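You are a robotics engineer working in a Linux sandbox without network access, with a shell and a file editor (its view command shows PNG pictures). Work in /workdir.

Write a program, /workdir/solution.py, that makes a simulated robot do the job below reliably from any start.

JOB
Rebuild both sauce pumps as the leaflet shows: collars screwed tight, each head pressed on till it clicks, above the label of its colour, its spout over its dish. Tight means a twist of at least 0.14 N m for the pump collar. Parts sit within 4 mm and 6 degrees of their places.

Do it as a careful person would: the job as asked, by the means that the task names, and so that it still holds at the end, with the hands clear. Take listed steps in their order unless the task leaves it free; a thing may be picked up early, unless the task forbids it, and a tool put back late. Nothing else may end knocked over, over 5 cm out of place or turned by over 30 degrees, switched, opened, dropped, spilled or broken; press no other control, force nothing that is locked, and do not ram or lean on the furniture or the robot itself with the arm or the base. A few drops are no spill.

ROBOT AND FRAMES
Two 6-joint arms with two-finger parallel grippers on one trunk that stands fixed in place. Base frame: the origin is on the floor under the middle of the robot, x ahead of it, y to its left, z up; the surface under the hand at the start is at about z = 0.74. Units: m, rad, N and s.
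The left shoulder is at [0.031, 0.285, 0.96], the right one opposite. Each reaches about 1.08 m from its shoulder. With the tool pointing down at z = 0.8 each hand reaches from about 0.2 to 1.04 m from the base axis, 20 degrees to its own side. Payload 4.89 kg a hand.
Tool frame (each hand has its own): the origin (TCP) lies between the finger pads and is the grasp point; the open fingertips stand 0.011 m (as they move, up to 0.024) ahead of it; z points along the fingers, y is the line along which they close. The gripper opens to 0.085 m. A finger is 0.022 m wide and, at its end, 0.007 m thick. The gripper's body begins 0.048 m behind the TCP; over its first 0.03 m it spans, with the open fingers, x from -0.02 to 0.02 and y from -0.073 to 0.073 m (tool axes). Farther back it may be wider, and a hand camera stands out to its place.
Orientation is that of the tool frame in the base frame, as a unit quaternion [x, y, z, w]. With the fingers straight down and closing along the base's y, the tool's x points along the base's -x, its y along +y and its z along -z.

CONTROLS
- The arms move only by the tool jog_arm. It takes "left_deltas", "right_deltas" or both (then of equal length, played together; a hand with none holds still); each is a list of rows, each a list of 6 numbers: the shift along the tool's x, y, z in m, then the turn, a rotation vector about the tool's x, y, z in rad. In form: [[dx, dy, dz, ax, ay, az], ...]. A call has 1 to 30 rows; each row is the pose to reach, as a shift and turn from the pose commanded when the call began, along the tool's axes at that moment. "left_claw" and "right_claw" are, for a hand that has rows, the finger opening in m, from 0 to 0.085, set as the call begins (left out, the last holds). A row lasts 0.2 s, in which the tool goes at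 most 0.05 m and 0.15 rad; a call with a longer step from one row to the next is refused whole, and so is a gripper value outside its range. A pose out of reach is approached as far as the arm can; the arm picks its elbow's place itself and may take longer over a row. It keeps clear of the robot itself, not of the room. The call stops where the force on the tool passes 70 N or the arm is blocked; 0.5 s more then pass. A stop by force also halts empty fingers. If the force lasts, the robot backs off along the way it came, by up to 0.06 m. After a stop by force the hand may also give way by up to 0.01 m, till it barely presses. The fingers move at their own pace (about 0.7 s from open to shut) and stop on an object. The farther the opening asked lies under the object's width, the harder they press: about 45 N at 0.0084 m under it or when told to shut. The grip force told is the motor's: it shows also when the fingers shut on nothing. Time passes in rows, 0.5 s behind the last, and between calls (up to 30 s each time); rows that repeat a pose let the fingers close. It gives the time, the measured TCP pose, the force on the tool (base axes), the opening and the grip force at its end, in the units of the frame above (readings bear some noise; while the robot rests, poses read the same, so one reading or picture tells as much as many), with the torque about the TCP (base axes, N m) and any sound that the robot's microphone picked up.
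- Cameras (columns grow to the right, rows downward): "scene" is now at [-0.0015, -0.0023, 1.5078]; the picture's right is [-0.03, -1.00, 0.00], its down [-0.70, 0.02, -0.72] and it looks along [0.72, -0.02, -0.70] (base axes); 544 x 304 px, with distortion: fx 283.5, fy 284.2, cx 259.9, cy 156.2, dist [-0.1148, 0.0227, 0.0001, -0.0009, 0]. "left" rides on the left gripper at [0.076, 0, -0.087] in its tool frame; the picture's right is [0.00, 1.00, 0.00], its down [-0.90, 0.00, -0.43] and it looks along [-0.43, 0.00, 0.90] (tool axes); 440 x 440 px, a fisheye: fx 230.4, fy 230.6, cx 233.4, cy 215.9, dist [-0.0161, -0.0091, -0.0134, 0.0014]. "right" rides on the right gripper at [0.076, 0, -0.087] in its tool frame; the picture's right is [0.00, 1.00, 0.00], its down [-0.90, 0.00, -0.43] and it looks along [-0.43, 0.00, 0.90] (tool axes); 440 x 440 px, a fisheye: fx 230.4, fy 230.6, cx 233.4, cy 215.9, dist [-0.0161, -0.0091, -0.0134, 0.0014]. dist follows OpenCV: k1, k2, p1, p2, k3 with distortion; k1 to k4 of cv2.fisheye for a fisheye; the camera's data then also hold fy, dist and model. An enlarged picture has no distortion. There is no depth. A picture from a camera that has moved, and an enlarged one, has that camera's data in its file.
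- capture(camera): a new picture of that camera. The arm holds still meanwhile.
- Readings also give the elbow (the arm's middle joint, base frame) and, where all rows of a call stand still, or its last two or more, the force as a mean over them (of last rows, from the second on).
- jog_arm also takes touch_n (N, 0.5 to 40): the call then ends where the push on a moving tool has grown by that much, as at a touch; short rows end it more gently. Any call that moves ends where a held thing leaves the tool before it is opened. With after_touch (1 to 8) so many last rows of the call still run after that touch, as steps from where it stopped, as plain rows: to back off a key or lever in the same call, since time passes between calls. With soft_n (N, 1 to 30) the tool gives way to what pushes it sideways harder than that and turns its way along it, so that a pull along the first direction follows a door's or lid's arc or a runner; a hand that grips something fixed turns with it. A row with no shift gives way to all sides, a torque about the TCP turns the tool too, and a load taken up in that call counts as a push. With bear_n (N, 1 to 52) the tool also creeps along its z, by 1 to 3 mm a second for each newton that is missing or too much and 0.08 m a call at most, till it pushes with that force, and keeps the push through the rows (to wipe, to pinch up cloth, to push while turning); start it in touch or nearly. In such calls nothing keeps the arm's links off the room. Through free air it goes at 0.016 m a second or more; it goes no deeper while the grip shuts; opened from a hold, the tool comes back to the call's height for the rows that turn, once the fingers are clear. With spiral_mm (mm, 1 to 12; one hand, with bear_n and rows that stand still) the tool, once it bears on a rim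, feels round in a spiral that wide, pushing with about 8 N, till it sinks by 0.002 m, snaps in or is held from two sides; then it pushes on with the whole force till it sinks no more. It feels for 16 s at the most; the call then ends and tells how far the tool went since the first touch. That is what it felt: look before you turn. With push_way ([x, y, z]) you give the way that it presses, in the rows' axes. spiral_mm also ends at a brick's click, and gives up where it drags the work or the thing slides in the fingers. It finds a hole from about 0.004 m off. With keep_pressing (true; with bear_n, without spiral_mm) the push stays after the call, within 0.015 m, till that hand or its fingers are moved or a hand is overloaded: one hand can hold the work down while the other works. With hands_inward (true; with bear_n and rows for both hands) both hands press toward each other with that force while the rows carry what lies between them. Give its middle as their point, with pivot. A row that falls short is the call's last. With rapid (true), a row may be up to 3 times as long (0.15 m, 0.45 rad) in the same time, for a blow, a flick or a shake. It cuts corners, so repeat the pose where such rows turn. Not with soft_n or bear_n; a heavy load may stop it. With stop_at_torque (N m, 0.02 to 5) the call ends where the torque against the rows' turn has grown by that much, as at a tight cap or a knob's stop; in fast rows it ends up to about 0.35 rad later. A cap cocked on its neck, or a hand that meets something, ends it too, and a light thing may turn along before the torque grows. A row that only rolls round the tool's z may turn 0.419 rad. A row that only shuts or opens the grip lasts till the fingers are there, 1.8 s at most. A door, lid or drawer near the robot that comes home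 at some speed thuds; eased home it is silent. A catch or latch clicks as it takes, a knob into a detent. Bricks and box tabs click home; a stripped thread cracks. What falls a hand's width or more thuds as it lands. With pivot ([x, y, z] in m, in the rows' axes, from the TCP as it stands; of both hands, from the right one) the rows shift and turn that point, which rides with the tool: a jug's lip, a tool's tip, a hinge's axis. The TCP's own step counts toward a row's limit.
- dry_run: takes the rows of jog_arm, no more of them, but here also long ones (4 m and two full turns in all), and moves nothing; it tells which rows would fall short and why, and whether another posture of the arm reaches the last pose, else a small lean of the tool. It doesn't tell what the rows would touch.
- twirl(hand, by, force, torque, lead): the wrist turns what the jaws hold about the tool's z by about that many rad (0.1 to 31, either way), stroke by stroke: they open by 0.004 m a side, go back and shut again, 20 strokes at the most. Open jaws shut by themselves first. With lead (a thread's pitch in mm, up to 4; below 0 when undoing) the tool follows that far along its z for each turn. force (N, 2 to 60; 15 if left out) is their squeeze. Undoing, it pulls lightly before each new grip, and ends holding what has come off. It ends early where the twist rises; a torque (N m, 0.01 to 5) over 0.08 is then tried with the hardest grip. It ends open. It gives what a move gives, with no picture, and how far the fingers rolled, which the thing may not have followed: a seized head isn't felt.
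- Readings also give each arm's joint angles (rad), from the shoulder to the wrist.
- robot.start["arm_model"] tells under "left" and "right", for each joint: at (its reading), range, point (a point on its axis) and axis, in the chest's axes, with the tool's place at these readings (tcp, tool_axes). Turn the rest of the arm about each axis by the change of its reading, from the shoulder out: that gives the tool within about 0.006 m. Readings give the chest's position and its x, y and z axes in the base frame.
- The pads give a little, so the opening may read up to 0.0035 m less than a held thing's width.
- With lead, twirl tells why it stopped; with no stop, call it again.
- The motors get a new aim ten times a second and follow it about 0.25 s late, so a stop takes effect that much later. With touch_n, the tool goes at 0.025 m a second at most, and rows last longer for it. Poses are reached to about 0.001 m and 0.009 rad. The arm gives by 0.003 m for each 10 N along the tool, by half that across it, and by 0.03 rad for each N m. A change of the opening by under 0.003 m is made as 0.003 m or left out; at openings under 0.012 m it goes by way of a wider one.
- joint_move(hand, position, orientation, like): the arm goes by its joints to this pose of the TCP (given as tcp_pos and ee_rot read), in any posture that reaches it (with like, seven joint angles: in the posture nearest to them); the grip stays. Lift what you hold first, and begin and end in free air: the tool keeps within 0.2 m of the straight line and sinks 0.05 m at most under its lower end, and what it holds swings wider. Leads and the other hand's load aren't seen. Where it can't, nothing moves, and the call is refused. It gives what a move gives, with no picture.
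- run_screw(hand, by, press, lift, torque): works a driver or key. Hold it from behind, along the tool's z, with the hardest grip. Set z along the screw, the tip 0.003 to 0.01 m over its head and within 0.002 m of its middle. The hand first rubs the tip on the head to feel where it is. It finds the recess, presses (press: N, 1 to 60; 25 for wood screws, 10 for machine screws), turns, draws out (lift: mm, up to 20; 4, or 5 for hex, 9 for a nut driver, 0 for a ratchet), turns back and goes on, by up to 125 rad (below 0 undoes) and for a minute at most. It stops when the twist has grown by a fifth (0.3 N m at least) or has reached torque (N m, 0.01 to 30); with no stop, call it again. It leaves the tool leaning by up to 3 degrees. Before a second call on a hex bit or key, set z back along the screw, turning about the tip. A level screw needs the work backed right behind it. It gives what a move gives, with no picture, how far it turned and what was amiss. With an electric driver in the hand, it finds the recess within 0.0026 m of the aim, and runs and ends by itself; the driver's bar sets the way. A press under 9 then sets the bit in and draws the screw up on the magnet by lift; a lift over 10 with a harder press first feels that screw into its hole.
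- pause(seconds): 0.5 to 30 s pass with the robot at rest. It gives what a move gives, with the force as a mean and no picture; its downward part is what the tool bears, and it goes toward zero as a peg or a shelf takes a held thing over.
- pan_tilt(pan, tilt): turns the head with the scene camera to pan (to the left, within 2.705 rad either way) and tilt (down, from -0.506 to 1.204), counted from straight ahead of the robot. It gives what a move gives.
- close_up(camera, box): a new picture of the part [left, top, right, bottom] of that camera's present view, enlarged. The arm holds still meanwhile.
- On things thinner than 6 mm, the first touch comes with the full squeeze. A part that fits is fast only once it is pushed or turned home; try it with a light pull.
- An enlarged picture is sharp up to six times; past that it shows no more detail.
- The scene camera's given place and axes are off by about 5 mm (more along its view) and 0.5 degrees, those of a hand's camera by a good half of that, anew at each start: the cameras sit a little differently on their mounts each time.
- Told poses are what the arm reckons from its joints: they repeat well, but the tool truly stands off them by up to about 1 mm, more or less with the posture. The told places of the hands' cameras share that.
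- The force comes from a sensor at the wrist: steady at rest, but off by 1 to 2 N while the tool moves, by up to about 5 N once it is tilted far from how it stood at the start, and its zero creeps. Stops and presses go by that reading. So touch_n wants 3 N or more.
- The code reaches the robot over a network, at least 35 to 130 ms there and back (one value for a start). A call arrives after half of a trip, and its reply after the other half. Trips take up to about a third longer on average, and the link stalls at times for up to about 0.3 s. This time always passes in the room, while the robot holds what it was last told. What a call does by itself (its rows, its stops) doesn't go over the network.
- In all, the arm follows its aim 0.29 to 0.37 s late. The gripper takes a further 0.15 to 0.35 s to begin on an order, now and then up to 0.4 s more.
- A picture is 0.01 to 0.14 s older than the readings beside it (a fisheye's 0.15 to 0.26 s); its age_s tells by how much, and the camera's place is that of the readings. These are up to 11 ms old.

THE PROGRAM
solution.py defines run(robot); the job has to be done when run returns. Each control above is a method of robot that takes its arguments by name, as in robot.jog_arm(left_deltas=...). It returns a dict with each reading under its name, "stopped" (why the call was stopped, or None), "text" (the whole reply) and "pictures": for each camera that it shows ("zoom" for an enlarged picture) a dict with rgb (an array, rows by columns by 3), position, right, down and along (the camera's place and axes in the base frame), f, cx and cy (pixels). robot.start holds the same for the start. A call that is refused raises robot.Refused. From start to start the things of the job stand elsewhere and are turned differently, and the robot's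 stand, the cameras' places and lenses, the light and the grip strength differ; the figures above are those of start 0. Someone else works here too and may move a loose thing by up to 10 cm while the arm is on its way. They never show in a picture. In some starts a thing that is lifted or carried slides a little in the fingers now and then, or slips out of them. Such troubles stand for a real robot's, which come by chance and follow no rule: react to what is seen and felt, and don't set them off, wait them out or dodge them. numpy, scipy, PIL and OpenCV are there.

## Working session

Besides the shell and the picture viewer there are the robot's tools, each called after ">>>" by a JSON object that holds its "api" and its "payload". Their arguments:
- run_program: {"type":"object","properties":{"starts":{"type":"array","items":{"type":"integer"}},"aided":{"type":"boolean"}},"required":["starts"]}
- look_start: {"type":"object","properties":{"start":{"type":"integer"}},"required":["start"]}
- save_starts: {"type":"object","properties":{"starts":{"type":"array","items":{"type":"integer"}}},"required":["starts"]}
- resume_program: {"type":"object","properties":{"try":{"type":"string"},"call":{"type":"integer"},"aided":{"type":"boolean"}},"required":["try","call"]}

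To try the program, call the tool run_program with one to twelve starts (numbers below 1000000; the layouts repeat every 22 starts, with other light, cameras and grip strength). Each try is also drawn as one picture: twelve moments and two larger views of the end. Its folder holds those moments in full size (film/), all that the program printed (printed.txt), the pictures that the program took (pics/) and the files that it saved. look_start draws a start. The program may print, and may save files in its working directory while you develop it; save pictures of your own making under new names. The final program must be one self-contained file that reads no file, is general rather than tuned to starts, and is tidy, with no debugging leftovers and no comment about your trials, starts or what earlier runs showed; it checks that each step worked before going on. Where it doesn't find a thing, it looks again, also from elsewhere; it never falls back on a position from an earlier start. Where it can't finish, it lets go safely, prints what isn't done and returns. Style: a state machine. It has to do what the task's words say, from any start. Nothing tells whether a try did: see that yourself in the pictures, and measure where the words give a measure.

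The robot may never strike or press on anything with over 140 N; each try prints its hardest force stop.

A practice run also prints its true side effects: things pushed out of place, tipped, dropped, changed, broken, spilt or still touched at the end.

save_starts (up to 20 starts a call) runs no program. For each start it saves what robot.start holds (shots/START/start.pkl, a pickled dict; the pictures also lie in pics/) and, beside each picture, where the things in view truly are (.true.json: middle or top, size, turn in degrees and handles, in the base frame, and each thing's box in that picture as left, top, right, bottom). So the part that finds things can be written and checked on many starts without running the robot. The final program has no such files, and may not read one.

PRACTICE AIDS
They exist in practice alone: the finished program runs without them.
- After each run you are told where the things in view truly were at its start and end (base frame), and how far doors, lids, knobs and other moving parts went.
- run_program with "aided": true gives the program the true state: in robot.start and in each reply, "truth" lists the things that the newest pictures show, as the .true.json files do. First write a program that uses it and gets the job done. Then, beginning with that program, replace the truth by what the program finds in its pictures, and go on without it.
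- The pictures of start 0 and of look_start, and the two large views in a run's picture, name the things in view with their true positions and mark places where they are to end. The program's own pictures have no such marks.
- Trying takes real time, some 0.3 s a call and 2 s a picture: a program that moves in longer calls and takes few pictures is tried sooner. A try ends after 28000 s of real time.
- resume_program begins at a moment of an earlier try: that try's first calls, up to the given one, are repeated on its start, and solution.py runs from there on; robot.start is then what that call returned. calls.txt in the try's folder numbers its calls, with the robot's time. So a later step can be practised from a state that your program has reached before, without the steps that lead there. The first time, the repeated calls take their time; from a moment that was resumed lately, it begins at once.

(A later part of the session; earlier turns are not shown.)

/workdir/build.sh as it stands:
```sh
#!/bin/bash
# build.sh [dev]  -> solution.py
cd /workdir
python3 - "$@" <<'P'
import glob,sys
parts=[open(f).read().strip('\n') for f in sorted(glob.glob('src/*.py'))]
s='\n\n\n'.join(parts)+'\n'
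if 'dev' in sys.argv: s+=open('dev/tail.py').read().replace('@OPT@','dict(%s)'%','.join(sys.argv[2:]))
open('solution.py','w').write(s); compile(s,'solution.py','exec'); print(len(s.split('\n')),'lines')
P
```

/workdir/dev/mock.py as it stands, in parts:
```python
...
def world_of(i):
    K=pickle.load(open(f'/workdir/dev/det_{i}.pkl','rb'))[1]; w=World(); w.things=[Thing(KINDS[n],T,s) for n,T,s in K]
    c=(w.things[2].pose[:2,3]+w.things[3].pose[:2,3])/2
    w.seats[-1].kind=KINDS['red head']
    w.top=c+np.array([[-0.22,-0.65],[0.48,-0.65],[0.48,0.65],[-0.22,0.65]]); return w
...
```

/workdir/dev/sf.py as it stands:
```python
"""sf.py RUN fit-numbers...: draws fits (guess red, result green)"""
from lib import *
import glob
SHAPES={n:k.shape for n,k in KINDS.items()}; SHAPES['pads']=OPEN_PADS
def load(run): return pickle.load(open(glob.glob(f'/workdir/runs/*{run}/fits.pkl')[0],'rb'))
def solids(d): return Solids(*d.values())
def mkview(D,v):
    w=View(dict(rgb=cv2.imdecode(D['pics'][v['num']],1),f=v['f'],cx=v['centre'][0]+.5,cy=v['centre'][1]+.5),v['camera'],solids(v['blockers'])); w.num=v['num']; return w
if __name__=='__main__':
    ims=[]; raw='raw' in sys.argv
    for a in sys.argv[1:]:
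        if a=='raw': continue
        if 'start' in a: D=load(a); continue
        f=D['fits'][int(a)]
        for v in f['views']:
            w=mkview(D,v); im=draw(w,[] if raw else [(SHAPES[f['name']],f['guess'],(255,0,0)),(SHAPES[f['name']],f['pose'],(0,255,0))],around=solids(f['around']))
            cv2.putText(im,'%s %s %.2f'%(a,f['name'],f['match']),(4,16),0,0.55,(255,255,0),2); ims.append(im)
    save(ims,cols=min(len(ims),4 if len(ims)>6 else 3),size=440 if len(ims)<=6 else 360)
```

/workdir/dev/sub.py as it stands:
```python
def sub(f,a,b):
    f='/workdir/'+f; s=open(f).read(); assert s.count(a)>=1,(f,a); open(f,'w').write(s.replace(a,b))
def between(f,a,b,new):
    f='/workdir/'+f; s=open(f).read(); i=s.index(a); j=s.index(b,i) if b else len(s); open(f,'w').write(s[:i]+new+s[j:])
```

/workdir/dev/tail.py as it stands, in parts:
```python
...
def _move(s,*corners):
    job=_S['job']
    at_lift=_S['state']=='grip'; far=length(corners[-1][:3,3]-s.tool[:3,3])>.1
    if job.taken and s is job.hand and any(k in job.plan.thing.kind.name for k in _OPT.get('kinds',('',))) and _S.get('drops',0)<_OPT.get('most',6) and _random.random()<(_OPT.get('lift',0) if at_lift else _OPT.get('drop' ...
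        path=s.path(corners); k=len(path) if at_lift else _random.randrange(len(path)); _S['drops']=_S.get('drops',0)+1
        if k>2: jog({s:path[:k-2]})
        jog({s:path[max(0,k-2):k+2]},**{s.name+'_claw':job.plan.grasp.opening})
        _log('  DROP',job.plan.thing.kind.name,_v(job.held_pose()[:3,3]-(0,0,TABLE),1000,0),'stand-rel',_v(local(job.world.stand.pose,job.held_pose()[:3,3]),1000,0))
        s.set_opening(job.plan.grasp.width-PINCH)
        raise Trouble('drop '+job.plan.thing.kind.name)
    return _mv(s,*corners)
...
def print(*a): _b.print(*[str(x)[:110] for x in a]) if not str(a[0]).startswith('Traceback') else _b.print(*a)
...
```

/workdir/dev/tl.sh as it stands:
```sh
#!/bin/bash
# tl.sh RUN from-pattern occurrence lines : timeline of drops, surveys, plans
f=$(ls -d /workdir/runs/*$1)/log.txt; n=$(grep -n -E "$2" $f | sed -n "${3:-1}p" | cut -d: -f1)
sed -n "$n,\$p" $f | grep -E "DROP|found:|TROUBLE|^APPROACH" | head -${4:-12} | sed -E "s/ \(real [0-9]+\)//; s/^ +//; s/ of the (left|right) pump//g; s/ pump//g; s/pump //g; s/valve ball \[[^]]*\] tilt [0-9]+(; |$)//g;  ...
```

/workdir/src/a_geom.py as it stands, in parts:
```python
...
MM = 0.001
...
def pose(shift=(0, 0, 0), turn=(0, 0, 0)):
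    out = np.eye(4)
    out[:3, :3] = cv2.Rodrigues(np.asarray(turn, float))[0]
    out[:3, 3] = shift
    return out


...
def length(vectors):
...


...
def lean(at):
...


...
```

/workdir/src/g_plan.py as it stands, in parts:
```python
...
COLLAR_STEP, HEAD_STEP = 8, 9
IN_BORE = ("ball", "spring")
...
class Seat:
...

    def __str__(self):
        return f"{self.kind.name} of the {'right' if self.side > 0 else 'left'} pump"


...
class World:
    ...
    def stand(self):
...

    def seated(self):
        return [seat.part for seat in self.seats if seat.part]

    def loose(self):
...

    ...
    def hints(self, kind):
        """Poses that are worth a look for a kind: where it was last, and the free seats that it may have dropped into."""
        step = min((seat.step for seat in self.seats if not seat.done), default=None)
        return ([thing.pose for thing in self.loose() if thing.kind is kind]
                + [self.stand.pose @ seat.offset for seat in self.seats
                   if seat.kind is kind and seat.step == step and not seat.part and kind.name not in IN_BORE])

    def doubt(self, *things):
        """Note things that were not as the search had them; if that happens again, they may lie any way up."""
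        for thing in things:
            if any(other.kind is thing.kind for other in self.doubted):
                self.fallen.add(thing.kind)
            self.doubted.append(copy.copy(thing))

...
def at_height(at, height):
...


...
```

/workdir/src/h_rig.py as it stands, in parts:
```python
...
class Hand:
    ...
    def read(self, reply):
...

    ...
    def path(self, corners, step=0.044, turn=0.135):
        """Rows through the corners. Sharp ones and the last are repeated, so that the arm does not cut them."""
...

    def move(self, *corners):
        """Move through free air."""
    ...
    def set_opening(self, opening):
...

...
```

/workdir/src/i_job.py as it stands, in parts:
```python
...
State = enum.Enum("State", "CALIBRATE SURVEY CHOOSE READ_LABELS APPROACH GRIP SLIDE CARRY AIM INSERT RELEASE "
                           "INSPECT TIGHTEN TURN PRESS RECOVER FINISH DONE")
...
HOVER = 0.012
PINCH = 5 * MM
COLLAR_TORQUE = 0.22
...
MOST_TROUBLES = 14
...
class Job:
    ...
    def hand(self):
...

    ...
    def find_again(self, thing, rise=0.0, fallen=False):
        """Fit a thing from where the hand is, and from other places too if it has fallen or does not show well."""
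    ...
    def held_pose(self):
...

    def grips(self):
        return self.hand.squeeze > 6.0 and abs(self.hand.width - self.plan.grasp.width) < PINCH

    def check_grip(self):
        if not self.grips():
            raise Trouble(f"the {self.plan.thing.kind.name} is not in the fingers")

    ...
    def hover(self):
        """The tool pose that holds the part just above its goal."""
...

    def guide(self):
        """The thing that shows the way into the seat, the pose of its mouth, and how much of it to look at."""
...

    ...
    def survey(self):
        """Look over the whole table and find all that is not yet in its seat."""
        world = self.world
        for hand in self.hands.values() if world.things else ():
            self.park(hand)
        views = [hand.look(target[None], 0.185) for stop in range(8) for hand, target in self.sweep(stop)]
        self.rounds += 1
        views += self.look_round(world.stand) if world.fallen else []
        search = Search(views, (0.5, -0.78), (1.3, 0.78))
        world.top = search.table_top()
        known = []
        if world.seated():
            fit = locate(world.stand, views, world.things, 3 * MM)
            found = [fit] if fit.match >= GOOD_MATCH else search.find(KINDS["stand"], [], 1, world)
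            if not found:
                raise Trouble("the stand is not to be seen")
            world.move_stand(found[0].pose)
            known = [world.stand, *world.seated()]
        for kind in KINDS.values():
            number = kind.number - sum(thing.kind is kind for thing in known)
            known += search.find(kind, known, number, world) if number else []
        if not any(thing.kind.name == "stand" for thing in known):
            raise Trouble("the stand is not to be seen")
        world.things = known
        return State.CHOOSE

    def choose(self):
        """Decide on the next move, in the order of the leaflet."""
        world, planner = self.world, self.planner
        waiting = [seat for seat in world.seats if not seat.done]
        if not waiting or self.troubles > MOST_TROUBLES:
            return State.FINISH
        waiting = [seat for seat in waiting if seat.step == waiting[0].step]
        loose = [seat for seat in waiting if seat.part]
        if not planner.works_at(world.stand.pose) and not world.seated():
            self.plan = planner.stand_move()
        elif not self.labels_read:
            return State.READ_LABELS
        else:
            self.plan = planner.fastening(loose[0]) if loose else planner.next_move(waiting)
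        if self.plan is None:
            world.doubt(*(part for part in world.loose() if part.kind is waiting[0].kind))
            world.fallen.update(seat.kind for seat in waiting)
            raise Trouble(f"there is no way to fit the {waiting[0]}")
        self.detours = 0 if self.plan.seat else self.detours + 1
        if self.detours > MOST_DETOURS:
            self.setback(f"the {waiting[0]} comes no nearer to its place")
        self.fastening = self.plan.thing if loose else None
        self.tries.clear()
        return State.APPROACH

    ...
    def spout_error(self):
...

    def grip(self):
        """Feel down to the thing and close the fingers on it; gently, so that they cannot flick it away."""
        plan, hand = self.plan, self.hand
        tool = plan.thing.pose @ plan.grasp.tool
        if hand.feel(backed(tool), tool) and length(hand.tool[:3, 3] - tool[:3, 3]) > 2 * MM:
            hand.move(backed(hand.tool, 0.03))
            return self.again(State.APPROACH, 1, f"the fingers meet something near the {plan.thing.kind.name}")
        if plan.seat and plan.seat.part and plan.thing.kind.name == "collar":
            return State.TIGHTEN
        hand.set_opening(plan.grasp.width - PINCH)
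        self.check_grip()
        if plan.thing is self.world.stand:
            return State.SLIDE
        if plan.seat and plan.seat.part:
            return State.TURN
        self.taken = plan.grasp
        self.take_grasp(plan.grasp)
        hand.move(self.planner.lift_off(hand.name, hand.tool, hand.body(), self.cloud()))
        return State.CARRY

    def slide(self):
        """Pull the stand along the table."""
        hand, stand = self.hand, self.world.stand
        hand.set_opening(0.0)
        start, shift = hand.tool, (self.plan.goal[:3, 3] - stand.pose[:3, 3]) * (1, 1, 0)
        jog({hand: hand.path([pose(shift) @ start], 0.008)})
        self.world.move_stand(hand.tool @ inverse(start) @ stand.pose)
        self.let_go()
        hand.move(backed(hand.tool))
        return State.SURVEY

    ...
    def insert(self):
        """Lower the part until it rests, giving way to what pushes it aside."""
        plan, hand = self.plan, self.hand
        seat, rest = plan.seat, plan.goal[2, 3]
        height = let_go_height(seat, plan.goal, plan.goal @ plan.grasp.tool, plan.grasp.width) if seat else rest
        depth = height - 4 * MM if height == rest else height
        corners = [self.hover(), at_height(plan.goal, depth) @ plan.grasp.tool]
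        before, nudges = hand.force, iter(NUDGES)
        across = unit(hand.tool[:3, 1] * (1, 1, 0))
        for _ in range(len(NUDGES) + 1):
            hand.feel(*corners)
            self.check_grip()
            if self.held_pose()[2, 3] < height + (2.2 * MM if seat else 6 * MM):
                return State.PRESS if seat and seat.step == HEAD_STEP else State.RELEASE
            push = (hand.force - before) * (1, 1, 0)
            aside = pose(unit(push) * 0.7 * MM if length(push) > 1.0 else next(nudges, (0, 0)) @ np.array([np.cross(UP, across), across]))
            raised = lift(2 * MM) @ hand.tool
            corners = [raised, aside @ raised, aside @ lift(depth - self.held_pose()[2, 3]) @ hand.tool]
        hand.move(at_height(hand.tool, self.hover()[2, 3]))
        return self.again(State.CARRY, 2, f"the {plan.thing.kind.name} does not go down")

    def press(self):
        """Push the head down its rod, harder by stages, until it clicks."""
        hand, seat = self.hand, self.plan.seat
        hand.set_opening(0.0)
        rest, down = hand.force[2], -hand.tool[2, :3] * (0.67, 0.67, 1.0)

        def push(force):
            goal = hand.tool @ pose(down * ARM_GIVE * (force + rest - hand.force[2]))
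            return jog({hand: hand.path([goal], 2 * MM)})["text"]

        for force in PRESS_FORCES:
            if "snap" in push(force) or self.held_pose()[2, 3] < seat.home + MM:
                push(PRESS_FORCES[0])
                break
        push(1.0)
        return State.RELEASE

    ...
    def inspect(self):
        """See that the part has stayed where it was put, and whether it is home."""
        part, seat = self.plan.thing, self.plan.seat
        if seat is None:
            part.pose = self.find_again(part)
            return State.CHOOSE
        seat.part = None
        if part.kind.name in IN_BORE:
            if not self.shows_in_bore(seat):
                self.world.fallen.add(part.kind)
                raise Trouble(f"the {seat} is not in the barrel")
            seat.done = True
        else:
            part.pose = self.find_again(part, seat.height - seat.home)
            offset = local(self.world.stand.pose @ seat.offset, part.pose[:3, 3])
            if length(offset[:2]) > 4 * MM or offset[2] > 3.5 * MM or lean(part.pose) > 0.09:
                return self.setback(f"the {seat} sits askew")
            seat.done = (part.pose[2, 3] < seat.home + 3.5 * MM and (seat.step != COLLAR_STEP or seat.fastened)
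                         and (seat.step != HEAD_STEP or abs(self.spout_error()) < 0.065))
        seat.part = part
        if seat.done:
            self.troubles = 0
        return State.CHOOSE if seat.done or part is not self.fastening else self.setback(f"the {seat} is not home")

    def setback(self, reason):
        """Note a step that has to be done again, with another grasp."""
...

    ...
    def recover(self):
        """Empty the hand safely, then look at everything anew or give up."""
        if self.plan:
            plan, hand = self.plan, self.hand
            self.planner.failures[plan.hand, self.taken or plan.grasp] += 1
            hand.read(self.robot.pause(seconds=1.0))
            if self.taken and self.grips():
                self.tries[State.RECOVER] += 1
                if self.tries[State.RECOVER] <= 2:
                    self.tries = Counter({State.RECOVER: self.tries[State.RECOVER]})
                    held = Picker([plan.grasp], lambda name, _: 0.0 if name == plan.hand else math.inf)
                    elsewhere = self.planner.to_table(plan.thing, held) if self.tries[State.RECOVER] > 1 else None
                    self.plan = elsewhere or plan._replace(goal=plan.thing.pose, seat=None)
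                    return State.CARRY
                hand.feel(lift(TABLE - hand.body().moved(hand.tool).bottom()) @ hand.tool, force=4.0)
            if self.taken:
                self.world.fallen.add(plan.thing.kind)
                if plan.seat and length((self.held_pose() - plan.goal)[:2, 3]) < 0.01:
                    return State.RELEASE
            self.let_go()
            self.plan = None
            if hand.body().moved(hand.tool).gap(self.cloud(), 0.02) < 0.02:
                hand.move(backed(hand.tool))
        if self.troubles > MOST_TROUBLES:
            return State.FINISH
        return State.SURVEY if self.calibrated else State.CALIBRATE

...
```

```bash
cd /workdir && for r in 34 29 22; do echo "== $r"; grep -n -B9 "held thing left" runs/019_start$r/log.txt | grep -v "TROUBLE\|SETBACK" | grep -E "APPROACH|jog_a" | sed -E "s/ \(real [0-9]+\)//; s/^[0-9]+[-:] +//; s/jog_a //; s/ T \[[^]]*\]//; s/: the held.*//" | cut -c1-130; done
```

```text
== 34
#144 245s l n1 {'left_claw': 0.06} [450.3 620.2 1118.7] F [-0.1 -0.2 -0.3] w60.3/0  
#145 250s r n18  [450.1 -620.3 1119.2] F [0.4 0.3 -0.1] w60.3/0  
#146 254s l n20  [959.7 126.0 821.6] F [-0.3 -0.2 -0.6] w60.3/0  
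#148 258s l n9 {'touch_n': 6.0} [976.7 128.7 776.3] F [-0.1 -0.3 -0.2] w60.3/0  
#149 259s l n1 {'left_claw': 0.043000000000000003} [976.7 128.6 776.6] F [0.3 -0.4 -0.5] w48.1/36  
#150 260s l n3  [976.7 128.9 811.6] F [-0.6 0.2 -2.7] w48.1/36  
#151 266s l n19  [864.1 -57.3 920.0] F [0.2 0.0 -0.1] w42.9/0 stopped in row 14 (left hand)
== 29
#74 84s l n1 {'left_claw': 0.064} [450.5 619.8 1121.9] F [0.2 0.2 0.4] w64.5/0  
#75 89s r n18  [451.8 -621.3 1118.7] F [0.3 0.4 0.1] w31.6/0  
#76 95s l n26  [643.6 65.8 813.8] F [0.4 0.1 0.3] w64.5/0  
#78 98s l n8 {'touch_n': 6.0} [644.4 62.8 766.6] F [0.9 0.4 0.4] w64.5/0  
#79 100s l n1 {'left_claw': 0.04700000000000001} [644.4 62.8 766.8] F [0.6 0.0 2.3] w52.1/21  
#80 101s l n4  [672.3 63.4 801.8] F [-0.2 0.1 -0.4] w52.1/22  
#81 106s l n30  [686.6 19.7 843.3] F [0.2 0.4 0.7] w46.7/0 stopped in row 11 (left hand)
126-APPROACH 263s lid right pitch 0 at [903 -218 740] -> lid of the right pump [848 -71 838] cost 0.16
#162 265s r n1 {'right_claw': 0.06} [742.7 37.7 829.7] F [0.5 -0.3 0.0] w60.5/0  
#163 270s r n22  [902.7 -217.8 824.5] F [0.5 -0.4 0.6] w60.5/0  
#165 273s r n8 {'touch_n': 6.0} [902.1 -217.9 774.5] F [0.5 -0.5 0.5] w60.5/0  
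#166 275s r n1 {'right_claw': 0.043000000000000003} [902.1 -217.9 774.8] F [0.6 -0.6 0.4] w48.1/23  
#167 277s r n3  [902.8 -218.7 809.2] F [0.2 -0.3 -0.3] w43.2/0 stopped in row 3 (right hand)
515-APPROACH 639s piston right pitch 0 at [659 -476 739] -> piston of the right pump [848 -71 836] cost 0.25
#344 640s r n1 {'right_claw': 0.024} [798.0 -19.6 920.4] F [0.5 -0.8 0.2] w24.3/0  
#345 645s r n22  [659.5 -476.6 877.3] F [0.4 -0.4 0.2] w24.3/0  
#347 649s r n8 {'touch_n': 6.0} [658.1 -476.7 827.7] F [0.4 -0.6 0.3] w24.3/0  
#348 651s r n1 {'right_claw': 0.007} [658.1 -476.7 827.7] F [0.3 -0.6 0.3] w11.9/22  
#349 652s r n3  [671.9 -476.6 862.4] F [-0.2 -0.3 -0.7] w11.9/22  
#350 658s r n19  [833.5 -79.8 992.9] F [0.2 -1.0 0.0] w7.3/0 stopped in row 15 (right hand)
== 22
124-APPROACH 256s lid right pitch 0 at [942 -293 740] -> lid of the left pump [744 -83 837] cost 0.26
#154 258s r n1 {'right_claw': 0.06} [449.6 -620.1 1119.4] F [0.2 -0.1 -0.5] w60.5/0  
#155 264s l n27  [449.8 619.8 1120.0] F [0.2 0.2 -0.1] w64.5/0  
#156 269s r n18  [942.6 -292.5 824.9] F [-0.6 0.3 -0.1] w60.5/0  
#158 272s r n8 {'touch_n': 6.0} [941.6 -291.8 774.2] F [-0.4 0.3 0.5] w60.5/0  
#159 274s r n1 {'right_claw': 0.043000000000000003} [941.5 -291.8 774.5] F [-0.7 0.5 0.0] w48.0/39  
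#160 275s r n3  [941.6 -291.8 809.0] F [0.0 0.0 -0.8] w43.1/0 stopped in row 3 (right hand)
#223 397s l n16  [928.2 221.0 942.5] F [0.2 1.0 -0.9] w60.5/0  
#225 402s l n16  [961.4 200.0 822.7] F [0.0 0.6 -0.3] w60.5/0  
#226 405s l n9 {'touch_n': 6.0} [969.4 196.7 772.8] F [-0.1 0.4 0.3] w60.5/0  
#227 406s l n1 {'left_claw': 0.043000000000000003} [969.6 197.0 774.2] F [-0.5 0.8 1.7] w48.0/39  
#228 408s l n3  [969.2 197.0 808.3] F [-0.2 0.7 -0.9] w43.1/0 stopped in row 3 (left hand)
#298 542s l n1 {'left_claw': 0.041999999999999996} [450.2 619.9 1120.1] F [0.1 -0.5 -0.4] w42.5/0  
#299 546s r n17  [449.9 -620.1 1120.6] F [-0.2 0.3 -0.3] w41.5/0  
#300 550s l n14  [826.6 340.8 919.7] F [0.0 0.0 -0.3] w42.5/0  
#302 553s l n8 {'touch_n': 6.0} [826.5 341.1 870.4] F [0.6 -0.6 -0.2] w42.5/0  
#303 555s l n1 {'left_claw': 0.024999999999999998} [826.5 341.2 870.4] F [0.3 -0.8 0.0] w29.5/33  
#304 556s l n3  [826.1 341.0 904.9] F [0.3 -0.2 -0.7] w20.1/0 stopped in row 3 (left hand)
#349 644s l n8  [825.3 341.1 918.9] F [0.3 0.0 -0.4] w41.8/0  
#350 648s l n9 {'touch_n': 6.0} [825.6 341.1 869.8] F [0.5 -0.1 -0.1] w41.8/0  
#351 649s l n1 {'left_claw': 0.024999999999999998} [825.6 341.0 869.9] F [-0.1 -0.5 0.0] w29.5/33  
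#352 650s l n3  [825.3 341.1 904.4] F [0.3 -0.3 -0.2] w25.1/0 stopped in row 3 (left hand)
#563 1236s l n1 {'left_claw': 0.052000000000000005} [449.6 620.0 1120.0] F [0.1 -0.2 -0.9] w52.7/0  
#564 1240s r n19  [449.5 -620.5 1118.5] F [-0.5 0.3 0.3] w52.1/0  
#565 1244s l n13  [756.3 409.2 843.0] F [-0.1 0.1 -0.5] w52.7/0  
#567 1247s l n8 {'touch_n': 6.0} [757.6 410.1 794.0] F [0.1 -0.2 -0.5] w52.7/0  
#568 1249s l n1 {'left_claw': 0.035} [757.6 410.1 794.1] F [0.3 0.0 -0.3] w39.7/29  
#569 1250s l n3  [757.7 409.9 828.8] F [0.3 -0.2 -1.4] w39.7/30  
#570 1261s l n30  [782.9 310.3 840.3] F [0.4 -0.1 -0.7] w35.3/0 stopped in row 7 (left hand)
```

```bash
cd /workdir && W=300 dev/tl.sh 019_start29 "held thing" 7 9;  W=200 dev/tl.sh 019_start22 "held thing" 1 40 | grep -A1 -B1 "found"| grep -v "^--" | cut -c1-220
```

```text
!! ('the right arm was stopped: stopped in row 15 (right hand): the held thing left the tool; the commanded pose is now the measured one')
found: red head [983 -321 763] 0.58 FALSE; piston [873 -162 750] 0.41 lying | true: spring [849 -70 810] tilt 180; piston [873 -163 749] tilt 95
A 712s piston left pitch -10 at [993 371 740] -> piston [845 41 836] cost 0.48
!! ('there is no way to fit the piston')
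found: red head [983 -321 763] 0.61 FALSE; piston [873 -162 750] 0.37 lying | true: spring [849 -70 810] tilt 180; piston [873 -163 749] tilt 95
!! ('there is no way to fit the piston')
found: red head [983 -321 763] 0.61 FALSE; piston [873 -161 750] 0.31 lying | true: spring [849 -70 810] tilt 180; piston [873 -163 749] tilt 95
!! ('there is no way to fit the piston')
found: red head [983 -321 763] 0.60 FALSE; piston [771 -0 773] 0.26 FALSE | true: spring [849 -70 810] tilt 180; piston [873 -163 749] tilt 95 MISSED
!! ('the right arm was stopped: stopped in row 3 (right hand): the held thing left the tool; the commanded pose is now the measured one')
found: red head [631 -332 763] 0.61 FALSE | true: 
A 330s lid right pitch 0 at [943 -293 740] -> lid [744 -83 837] cost 0.28
!! ('the left arm was stopped: stopped in row 3 (left hand): the held thing left the tool; the commanded pose is now the measured one')
found: red head [631 -332 763] 0.57 FALSE | true: 
A 465s lid left pitch -10 at [971 197 740] -> lid [755 28 838] cost 0.80
!! ('the left arm was stopped: stopped in row 3 (left hand): the held thing left the tool; the commanded pose is now the measured one')
found: red head [631 -333 763] 0.61 FALSE | true: 
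A 613s barrel left pitch 0 at [825 341 748] -> barrel [756 28 761] cost 0.08
!! ('the left arm was stopped: stopped in row 3 (left hand): the held thing left the tool; the commanded pose is now the measured one')
found: red head [631 -332 763] 0.61 FALSE | true: 
A 706s barrel left pitch 0 at [826 341 748] -> barrel [755 28 761] cost 0.06
!! ('the left arm was stopped: stopped in row 7 (left hand): the held thing left the tool; the commanded pose is now the measured one')
found: cream head [737 426 757] 0.62 lying | true: cream head [737 428 754] tilt 75
A 1314s cream head left pitch -20 at [776 399 751] -> cream head [744 -83 917] cost 0.72
```

```bash
cd /workdir && cat > dev/stats.py <<'E'
import re,glob,sys,collections,numpy as np
aim=collections.defaultdict(list); insp=collections.defaultdict(list); slips=collections.Counter(); carries=collections.Counter()
for f in sorted(f for r in sys.argv[1:] for f in glob.glob(f'/workdir/runs/{r}_start*/log.txt')):
    L=open(f).read().split('\n'); state=None; kind=None; blk=[]
    def end():
        fits=[(m.group(1),float(m.group(2)),m.group(3)) for m in (re.match(r'\s+fit\d+ (.*?) \[.*?\] m([\d.-]+) .*?(err\[.*?\])?(?: yaw.*)?$',l) for l in blk) if m]
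        mine=[x for x in fits if x[0]==kind]
        if state=='AIM' and mine: aim[kind].append(max(x[1] for x in mine))
        if state=='INSPECT' and mine:
            b=max(mine,key=lambda x:x[1])
            if b[2]: insp[kind].append([b[1]]+[float(v) for v in b[2][4:-1].split()])
    for l in L:
        m=re.match(r'([A-Z_]+) \d+s \(real \d+\) ?(.*)',l)
        if m:
            end(); state=m.group(1); blk=[]
            if state=='APPROACH': kind=re.split(' (left|right) ',m.group(2))[0]
            if state=='CARRY': carries[kind]+=1
        else:
            blk.append(l)
            if 'held thing left' in l and '#' in l: slips[kind,state]+=1
print('in-hand match: n, <.225, 5%, median')
for k,v in aim.items(): v=np.array(v); print(' ',k,len(v),(v<.225).sum(),np.percentile(v,[5,50]).round(2))
print('inspect: n, min match, |xy| 50/95/max, z min/50/95/max')
for k,v in insp.items():
    v=np.array(v); v=v[np.abs(v[:,1:]).max(axis=1)<15]; r=np.hypot(v[:,1],v[:,2]); print(' ',k,len(v),v[:,0].min(),np.percentile(r,[50,95,100]).round(1),np.percentile(v[:,3],[0,50,95,100]).round(1))
print(dict(slips)); print(dict(carries))
E
python3 dev/stats.py 015 016 017 018; python3 dev/stats.py 019
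```

```text
in-hand match: n, <.225, 5%, median
  dish 77 0 [0.59 0.67]
  lid 83 0 [0.47 0.58]
  barrel 85 1 [0.41 0.58]
  ball 61 0 [0.6  0.67]
  spring 112 0 [0.34 0.45]
  piston 244 0 [0.54 0.66]
  collar 60 0 [0.55 0.6 ]
  red head 34 0 [0.32 0.52]
  cream head 28 0 [0.34 0.43]
inspect: n, min match, |xy| 50/95/max, z min/50/95/max
  dish 77 0.62 [0.6 1.4 2. ] [-1.3  0.3  1.   1.5]
  lid 75 0.36 [0.6 1.6 2.1] [-1.1  0.4  2.3  2.6]
  barrel 69 0.42 [0.6 1.4 1.7] [-1.2  0.1  0.9  1.3]
  piston 239 0.36 [0.9 1.7 2.1] [-1.3  1.3  2.   2.5]
  collar 114 0.37 [0.9 1.7 2.1] [-0.8  0.8  2.   2.7]
  cream head 26 0.4 [0.8 1.5 2.2] [-0.6  0.3  2.6  2.9]
  spring 19 0.25 [0.9 4.7 5.4] [-5.2  0.   0.5  0.9]
  red head 9 0.49 [0.6 1.4 1.6] [-2.6 -1.2 -0.6 -0.6]
{('piston', 'CARRY'): 3, ('piston', 'GRIP'): 10, ('piston', 'AIM'): 2, ('cream head', 'GRIP'): 1, ('barrel', 'GRIP'): 2, ('cream head', 'CARRY'): 3, ('red head', 'GRIP'): 2, ('red head', 'CARRY'): 3}
{'dish': 83, 'lid': 79, 'barrel': 85, 'ball': 61, 'spring': 100, 'piston': 268, 'collar': 62, 'red head': 41, 'cream head': 34}
in-hand match: n, <.225, 5%, median
  collar 22 2 [0.21 0.57]
  dish 21 0 [0.53 0.64]
  lid 17 0 [0.49 0.55]
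  barrel 15 0 [0.5  0.55]
  ball 14 0 [0.58 0.64]
  spring 18 0 [0.31 0.38]
  piston 15 0 [0.59 0.65]
  red head 7 0 [0.48 0.51]
  cream head 7 0 [0.3  0.41]
inspect: n, min match, |xy| 50/95/max, z min/50/95/max
  collar 26 0.42 [0.9 1.5 2.1] [0.  0.9 2.  2.2]
  dish 20 0.64 [0.5 1.2 1.6] [-0.3  0.2  1.4  1.7]
  lid 15 0.38 [0.7 1.2 1.3] [-0.5  0.8  1.7  1.8]
  barrel 15 0.43 [0.6 1.1 1.1] [-0.6  0.3  0.8  1.2]
  piston 15 0.58 [0.7 1.5 1.5] [-0.7  0.7  1.3  1.4]
  cream head 6 0.37 [0.4 1.2 1.2] [-0.7  0.4  1.5  1.8]
  spring 4 0.37 [1.  1.4 1.5] [-0.9 -0.   0.8  1. ]
  red head 2 0.59 [0.4 0.6 0.7] [-1.1 -0.6 -0.2 -0.1]
{('lid', 'GRIP'): 3, ('barrel', 'GRIP'): 2, ('cream head', 'CARRY'): 1, ('dish', 'CARRY'): 1, ('piston', 'CARRY'): 1, ('lid', 'CARRY'): 1, ('collar', 'AIM'): 1}
{'collar': 22, 'dish': 21, 'lid': 16, 'barrel': 15, 'ball': 14, 'spring': 18, 'piston': 16, 'red head': 7, 'cream head': 7}
```

```bash
cd /workdir && cat dev/mockany.py dev/pl.py; grep -h "DROP" runs/01[78]_start*/log.txt | wc -l
```

```text
"""mockany.py SEED N where [cases]: fallen parts near the stand / home / on lids"""
from mock import *
arms=arms_of(); where=sys.argv[3]; only=sys.argv[4:]
def stage(i,step):
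    w=world_of(i); P=Planner(w,arms)
    while not P.works_at(w.stand.pose):
        p=P.stand_move()
        if p.thing is w.stand: w.move_stand(p.goal)
        else: p.thing.pose=p.goal
    for s in w.seats:
        if s.step<step:
            s.part=next(t for t in w.loose() if t.kind is s.kind); s.part.pose=at_height(w.stand.pose@s.offset,s.home)
    return [(t.kind.name,t.pose) for t in w.things],[w.things.index(s.part) if s.part else None for s in w.seats],w.top
def staged(i,step):
    f=f'/tmp/stage_{i}_{step}.pkl'
    try: T,S,top=pickle.load(open(f,'rb'))
    except Exception: T,S,top=stage(i,step); pickle.dump((T,S,top),open(f,'wb'))
    w=World(); w.things=[Thing(KINDS[n],at,1) for n,at in T]; w.top=top; w.seats[-1].kind=KINDS['red head']
    for s,k in zip(w.seats,S): s.part=None if k is None else w.things[k]; s.done=k is not None
    return w,Planner(w,arms)
def case(n):
    rng=np.random.default_rng([int(sys.argv[1]),n])
    i=rng.integers(20); name,step=[('barrel',4),('piston',7),('cream head',9)][rng.integers(3)]
    w,P=staged(i,step); part=rng.choice([t for t in w.loose() if t.kind.name==name]); home=part.pose[:3,3].copy(); cloud=w.cloud(part)
    for _ in range(2000):
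        rest=part.kind.rests[1+rng.integers(len(part.kind.rests)-1)][0] if 'head' in name else part.kind.rests[1][0]
        c=home[:2]+rng.normal(size=2)*.03 if where=='home' else place(w.stand.pose,(*rng.uniform(-.2,.2,2),0))[:2] if where=='near' else place(w.stand.pose,(rng.uniform(-.1,.1),rng.uniform(-.02,.09),0))[:2]
        at=turn_z(rng.uniform(0,FULL))@rest; at=pose((*(c-place(at,part.kind.centre)[:2]),TABLE))@at
        for h in (.109,) if where=='lid' else (0,.008,.012):
            part.pose=lift(h+.0005)@at
            if part.solids().gap(cloud,.002)>=0.0002 and w.stand.solids().gap(part.skin(),.002)>0 and inset(w.top,part.centre())>.01: return i,step,w,P,part
def solve(step,w,P,part):
    out=[]; others=[t for t in w.loose() if t.kind is part.kind and t is not part]
    for k in range(8):
        open_=[s for s in w.seats if not s.part and s.step==step]
        if part in w.seated(): return out,True
        p=P.next_move(open_)
        if not p: return out+['NOPLAN'],False
        h,g,th=p.hand,p.grasp,p.thing; tool=th.pose@g.tool; tag=''
        if not P.route(h,PARK[h],backed(tool),gripper(g.opening)+CAMERA_BODY,w.cloud()): tag+='!go'
        if not g.width: out.append('drag'+th.kind.name[:4]+h[0]+'%.0f/%.0f'%tuple((p.goal-th.pose)[:2,3]*1000)+tag); th.pose=p.goal; continue
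        hover=at_height(p.goal,p.seat.entry+0.012)@g.tool if p.seat else lift(.022)@p.goal@g.tool
        body=gripper(g.width)+CAMERA_BODY+th.shape.solids.moved(inverse(g.tool)); up=P.lift_off(h,tool,body,w.cloud(th))
        if th is part and not (P.route(h,up,hover,body,w.cloud(th)) or P.low_route(h,up,hover,body,w.cloud(th))): tag+='!carry'
        if is_upside_down(th.pose) and not p.seat:
            tag+='T%.0f'%math.degrees(lean(p.goal)); a=math.atan2(p.goal[1,2],p.goal[0,2]); r=th.kind.rests[0 if th.kind.period==ROUND else 1][0]
            r=turn_z(a-math.atan2(r[1,2],r[0,2]))@r; th.pose=pose((*(place(p.goal,th.kind.centre)-place(r,th.kind.centre))[:2],TABLE))@r
        else: th.pose=p.goal
        if p.seat: p.seat.part=th
        out.append(('' if p.seat else '>' if lean(p.goal)<.5 else '_')+th.kind.name[:4]+h[0]+'%.0f'%math.degrees(g.pitch)+tag)
    return out,False
if __name__=='__main__':
  bad=0
  for n in range(int(sys.argv[2])):
    if only and str(n) not in only: continue
    i,step,w,P,part=case(n); t0=time.time(); c=part.centre(); rel=inverse(w.stand.pose)@part.pose; l=lean(part.pose); hd=math.degrees(math.atan2(part.pose[1,2],part.pose[0,2]))
    d='%s %s hd%.0f lean%.0f rel %s hd%.0f'%(part.kind.name,(c*1000).round(),hd,math.degrees(l),(local(w.stand.pose,c)[:2]*1000).round(),math.degrees(math.atan2(rel[1,2],rel[0,2])))
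    out,ok=solve(step,w,P,part); bad+=not ok
    if only or not ok or '!' in ''.join(out) or time.time()-t0>40: print(n,i,d,'OK' if ok else 'FAIL','%.0fs'%(time.time()-t0),' '.join(out),flush=True)
  print(where,'failed',bad,'of',sys.argv[2])
"""pl.py RUN survey#: rebuild the world of a survey"""
from sf import *
from mock import arms_of,PARK,carried
def world_at(D,n):
    W=World(); W.things=[Thing(KINDS[k],T,s) for k,T,s in D['worlds'][n][0]]; W.top=D['worlds'][n][1]; W.seats[-1].kind=KINDS['red head']
    for s in W.seats:
        c=[t for t in W.loose() if t.kind is s.kind and length((t.pose-at_height(W.stand.pose@s.offset,s.home))[:3,3])<.006]
        if c: s.part,s.done=c[0],True
    return W
if __name__=='__main__':
    D=load(sys.argv[1]); W=world_at(D,int(sys.argv[2])); P=Planner(W,arms_of())
    op=[s for s in W.seats if not s.done]; op=[s for s in op if s.step==op[0].step]
    for t in W.loose():
        if any(s.kind is t.kind for s in op):
            pk=P.picker(t); ok=[(pk.cost(h,g),h,g) for g in pk.grasps for h in HANDS if pk.cost(h,g)<math.inf]
            print(t.kind.name,(t.centre()*1000).round(),t.pose[:3,2],len(ok),sorted({(h[0],round(math.degrees(g.pitch))) for c,h,g in ok}))
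    t0=time.time(); p=P.next_move(op); print(p and (p.thing.kind.name,p.hand,math.degrees(p.grasp.pitch),p.seat and str(p.seat),p.goal[:3,3],lean(p.goal),p.cost),time.time()-t0)
68
```

```bash
cd /workdir && cat > /tmp/e2.py <<'E'
import sys; sys.path.insert(0,'/workdir/dev')
from sub import *
J='src/i_job.py'; G='src/g_plan.py'
sub(J,'PINCH = 5 * MM','PINCH = 10 * MM')
sub(J,'abs(self.hand.width - self.plan.grasp.width) < PINCH','abs(self.hand.width - self.plan.grasp.width) < 5 * MM')
sub(J,'close the fingers on it; gently, so that they cannot flick it away.','close the fingers on it, no further than a firm grip needs.')
sub(J,'hand.set_opening(plan.grasp.width - PINCH)','hand.set_opening(max(0.0, plan.grasp.width - PINCH))')
sub(J,'''        hand.set_opening(0.0)
        start, shift''','''        start, shift''')
sub(J,'''        hand.set_opening(0.0)
        rest, down''','''        rest, down''')

# seats
sub(G,'''    def __str__(self):
        return f"{self.kind.name} of''','''    def fastens(self):
        return self.home < self.height

    def __str__(self):
        return f"{self.kind.name} of''')
sub(G,'''    def doubt(self, *things):''','''    def sits_in(self, part, seat):
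        """Whether a part is in a seat, though perhaps not yet home."""
        axis, play = (seat.guide.part.pose, 6 * MM) if seat.guide else (self.stand.pose @ seat.offset, 4 * MM)
        return (length((part.pose - axis)[:2, 3]) < play and lean(part.pose) < (0.2 if seat.fastens() else 0.09)
                and part.pose[2, 3] < (seat.entry + 2 * MM if seat.fastens() else seat.height + 4.5 * MM))

    def doubt(self, *things):''')
sub(G,'''        step = min((seat.step for seat in self.seats if not seat.done), default=None)
        return ([thing.pose for thing in self.loose() if thing.kind is kind]
                + [self.stand.pose @ seat.offset for seat in self.seats
                   if seat.kind is kind and seat.step == step and not seat.part and kind.name not in IN_BORE])
''','''        seats = [seat for seat in self.waiting() if seat.kind is kind and not seat.part and kind.name not in IN_BORE]
        return ([thing.pose for thing in self.loose() if thing.kind is kind]
                + [at_height(self.stand.pose @ seat.offset, height) for seat in seats for height in {seat.height, seat.home}])
''')
sub(G,'''    def seated(self):''','''    def waiting(self):
        """The seats of the leaflet's next step that are not done."""
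        seats = [seat for seat in self.seats if not seat.done]
        return [seat for seat in seats if seat.step == seats[0].step]

    def seated(self):''')
sub(J,'''        waiting = [seat for seat in world.seats if not seat.done]
        if not waiting or self.troubles > MOST_TROUBLES:
            return State.FINISH
        waiting = [seat for seat in waiting if seat.step == waiting[0].step]
''','''        waiting = world.waiting()
        if not waiting or self.troubles > MOST_TROUBLES:
            return State.FINISH
''')
sub(J,'''        world.things = known
''','''        world.things = known
        for seat, part in itertools.product(world.waiting(), world.loose()):
            if seat.fastens() and part.kind is seat.kind and world.sits_in(part, seat):
                seat.part = part
''')
sub(J,'''    def check_grip(self):''','''    def is_threaded(self):
        """Whether the part in the hand is down on its rod, where it may cling to the pump."""
        seat, held = self.plan.seat, self.held_pose()
        return (seat and seat.fastens() and length((held - self.plan.goal)[:2, 3]) < 0.01
                and held[2, 3] < min(seat.height + 0.02, seat.entry - 4 * MM))

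    def check_grip(self):''')
sub(J,'''        hand.move(at_height(hand.tool, self.hover()[2, 3]))
''','''        if self.is_threaded():
            return State.PRESS if seat.step == HEAD_STEP else State.RELEASE
        hand.move(at_height(hand.tool, self.hover()[2, 3]))
''')
between(J,'''            part.pose = self.find_again(part, seat.height - seat.home)''','''        seat.part = part
        if seat.done:''','''            try:
                part.pose = self.find_again(part, seat.height - seat.home)
            except Trouble:
                self.world.fallen.add(part.kind)
                raise
            if not self.world.sits_in(part, seat):
                return self.setback(f"the {seat} sits askew")
            seat.done = (part.pose[2, 3] < seat.home + 4.5 * MM and (seat.step != COLLAR_STEP or seat.fastened)
                         and (seat.step != HEAD_STEP or abs(self.spout_error()) < 0.065))
''')
sub(J,'''            if self.taken and self.grips():
''','''            if self.taken and self.grips() and not self.is_threaded():
''')
sub('dev/tail.py',"s.set_opening(job.plan.grasp.width-PINCH)\n","s.set_opening(max(0.0,job.plan.grasp.width-PINCH))\n")
E
python3 /tmp/e2.py && ./build.sh dev && grep -h -A12 "^PRESS" runs/019_start3[57]/log.txt | grep -v "^RELEASE\|^INSPECT\|^CHOOSE" | sed -E "s/ T \[[^]]*\]//; s/^ +//" | cut -c1-170 | head -44
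```

```text
2140 lines
PRESS 889s (real 914) 
#376 890s jog_a l n1 {'left_claw': 0.0} [778.2 51.1 972.2] F [0.5 1.2 -0.6] w39.3/48  
#377 892s jog_a l n5  [778.3 51.0 970.6] F [-0.7 1.5 9.8] w39.3/47  
#378 894s jog_a l n6  [778.5 50.8 964.9] F [-2.0 1.1 16.6] w39.3/48  ['heard: snap']
#379 895s jog_a l n3  [778.2 50.6 964.9] F [-0.7 1.6 19.9] w39.3/48  
#380 896s jog_a l n4  [778.4 51.1 964.9] F [-0.3 0.8 8.4] w39.3/48  
#381 898s jog_a l n1 {'left_claw': 0.052000000000000005} [778.7 50.8 965.0] F [0.1 0.7 -0.1] w51.5/0  
#382 900s jog_a l n4  [778.1 51.0 1009.9] F [0.6 0.4 -0.8] w51.5/0  
#383 901s jog_a l n3  [779.2 50.9 1014.5] F [0.1 1.2 -0.3] w51.5/0  
fit275 cream head [384] m0.51 n111 d [0.0 -1.4 0.1] [-2.3 -1.0 -0.3] at [778.6 49.6 170.7] err[1.0 0.7 0.4] yaw 95.7/96.0 tilt 2.6/2
--
PRESS 938s (real 974) 
#398 939s jog_a r n1 {'right_claw': 0.0} [762.4 158.9 969.4] F [-1.4 -0.3 -0.3] w39.5/49  
#399 941s jog_a r n5  [762.7 158.9 967.5] F [-2.0 -0.3 9.0] w39.5/48  
#400 943s jog_a r n6  [763.4 159.3 966.3] F [-2.8 -1.3 20.7] w39.5/48  
#401 945s jog_a r n6  [763.5 159.5 961.3] F [-6.1 -2.3 28.1] w39.5/48  ['heard: snap']
#402 946s jog_a r n2  [763.4 159.6 961.3] F [-4.2 -1.7 26.8] w39.5/48  
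#403 948s jog_a r n5  [763.8 159.2 961.3] F [-3.0 -0.4 13.6] w39.5/48  
#404 950s jog_a r n1 {'right_claw': 0.052000000000000005} [763.6 159.3 961.4] F [-1.7 -0.2 -0.5] w52.0/0  
#405 951s jog_a r n4  [756.4 154.5 1001.1] F [-1.7 -0.1 -1.0] w52.0/0  
#406 952s jog_a r n3  [756.3 154.2 1011.1] F [-1.4 -0.1 -1.2] w52.0/0  
fit282 red head [407] m0.65 n105 d [-1.3 -0.2 -0.5] [-0.2 0.4 0.5] at [765.6 161.1 168.5] 
--
PRESS 881s (real 905) 
#375 882s jog_a l n1 {'left_claw': 0.0} [743.9 84.6 970.5] F [-0.6 -0.7 0.1] w39.6/39  
#376 884s jog_a l n5  [744.6 84.5 968.5] F [-0.9 0.0 10.8] w39.6/40  
#377 886s jog_a l n6  [745.0 84.5 963.5] F [-2.0 -0.1 18.6] w39.6/40  ['heard: snap']
#378 887s jog_a l n2  [744.7 84.3 963.5] F [-1.9 0.2 21.3] w39.6/39  
#379 888s jog_a l n5  [744.1 84.3 963.3] F [0.0 -0.4 9.7] w39.6/40  
#380 890s jog_a l n1 {'left_claw': 0.052000000000000005} [744.1 84.3 963.4] F [-0.1 -0.9 1.1] w51.9/0  
#381 892s jog_a l n4  [744.1 84.3 1007.9] F [-1.0 -1.1 -0.6] w51.9/0  
#382 893s jog_a l n3  [744.2 84.2 1013.4] F [-0.7 -2.1 -0.2] w51.9/0  
fit263 cream head [383] m0.52 n109 d [0.8 0.2 -0.7] [0.1 -0.3 0.1] at [745.2 84.5 169.5] err[-0.0 0.0 -0.7] yaw -9.6/-10.0 tilt 0.6/1
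--
PRESS 924s (real 960) 
#397 925s jog_a r n1 {'right_claw': 0.0} [850.0 64.3 969.8] F [-0.9 -0.4 5.4] w39.6/40  
#398 926s jog_a r n5  [850.2 64.6 967.3] F [-1.0 -0.6 11.9] w39.6/39  
#399 928s jog_a r n6  [851.0 64.5 965.7] F [-4.3 -2.2 24.1] w39.6/40  
#400 930s jog_a r n6  [852.1 64.5 961.6] F [-4.2 -2.0 31.8] w39.6/39  ['heard: snap']
#401 931s jog_a r n2  [852.2 64.5 961.6] F [-4.1 -1.8 31.6] w39.6/40  
#402 933s jog_a r n5  [852.3 64.6 961.6] F [-1.8 -1.5 21.1] w39.6/40  
#403 935s jog_a r n1 {'right_claw': 0.052000000000000005} [852.8 64.8 960.6] F [-0.8 -0.1 0.3] w51.9/0  
#404 936s jog_a r n4  [835.0 62.8 994.2] F [-0.8 -0.1 0.0] w51.9/0  
#405 938s jog_a r n3  [835.1 62.4 1008.1] F [-0.8 -0.2 0.3] w51.9/0  
```

```bash
cd /workdir && cat > dev/press.py <<'E'
import re,glob,sys
for f in sorted(f for r in sys.argv[1:] for f in glob.glob(f'/workdir/runs/{r}_start*/log.txt')):
    out=[]; cur=None
    for l in open(f):
        if re.match(r'[A-Z]',l):
            if cur: out.append(' '.join(cur))
            cur=[] if l.startswith('PRESS') else None
        elif cur is not None and '#' in l and 'claw' not in l:
            m=re.search(r' ([\d.]+)\] F \[(\S+) (\S+) (\S+)\]',l); cur.append('%.0f%s'%(float(m.group(4)),'*' if 'snap' in l else ''))
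    print(f.split('/')[3],' | '.join(out))
E
python3 dev/press.py 015 016 017 018 019
```

```text
015_start0 11 23 31* 29 15 | 11 23 30* 28 15
015_start10 13 22 30* 29 14 | 11 22 30* 28 16
015_start12 9 22 30* 28 14 | 12 21* 24 16
015_start13 12 24 30* 30 15 | 11 22 28* 28 15
015_start2 
015_start5 12 22 34 40* 35 19
015_start6 10 21 28* 28 15 | 11 21 29* 29 17
015_start7 10 17* 21 12 | 14 21* 25 16
016_start11 
016_start14 10 20 28* 28 15 | 9 22 31* 29 16
016_start15 
016_start16 10 18* 20 10 | 8 18 26* 26 15
016_start17 15 26 34* 34 21 | 14 22* 26 16
016_start18 12 24 30* 30 13 | 10 22 28* 28 15
016_start19 
016_start2 13 24 31* 29 15
016_start3 10 21 29* 27 14 | 11 24 31* 29 16
016_start4 12 23 30* 28 15
016_start8 10 21 28* 26 12 | 12 19* 23 16
016_start9 
017_start11 10 21 30* 26 15
017_start15 13 25 31* 29 14 | 15 23* 26 18
017_start19 
017_start25 13 19* 26 15 | 11 21 28* 28 14
017_start28 
017_start30 
017_start36 
017_start9 
018_start22 10 23 32* 29 14 | 14 22* 26 17
018_start23 10 22 32* 29 15 | 12 23 29* 29 17
018_start26 10 22 31* 29 13 | 10 17* 22 14
018_start27 13 22 31* 28 17
018_start29 10 21 27* 26 13 | 10 23 31* 28 16
018_start32 16 28 33* 32 18 | 9 20 27* 27 13
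018_start34 10 21 28* 25 14 | 9 19 28* 26 13
018_start35 9 17* 19 9 | 8 19 25* 25 16
019_start22 11 23 31* 29 15 | 8 14* 19 8
019_start27 12 22 30* 29 15 | 12 23 30* 28 14
019_start29 
019_start34 
019_start35 10 17* 20 8 | 9 21 28* 27 14
019_start37 11 19* 21 10 | 12 24 32* 32 21
019_start38 
019_start39 9 16* 21 12 | 13 22* 27 17
```

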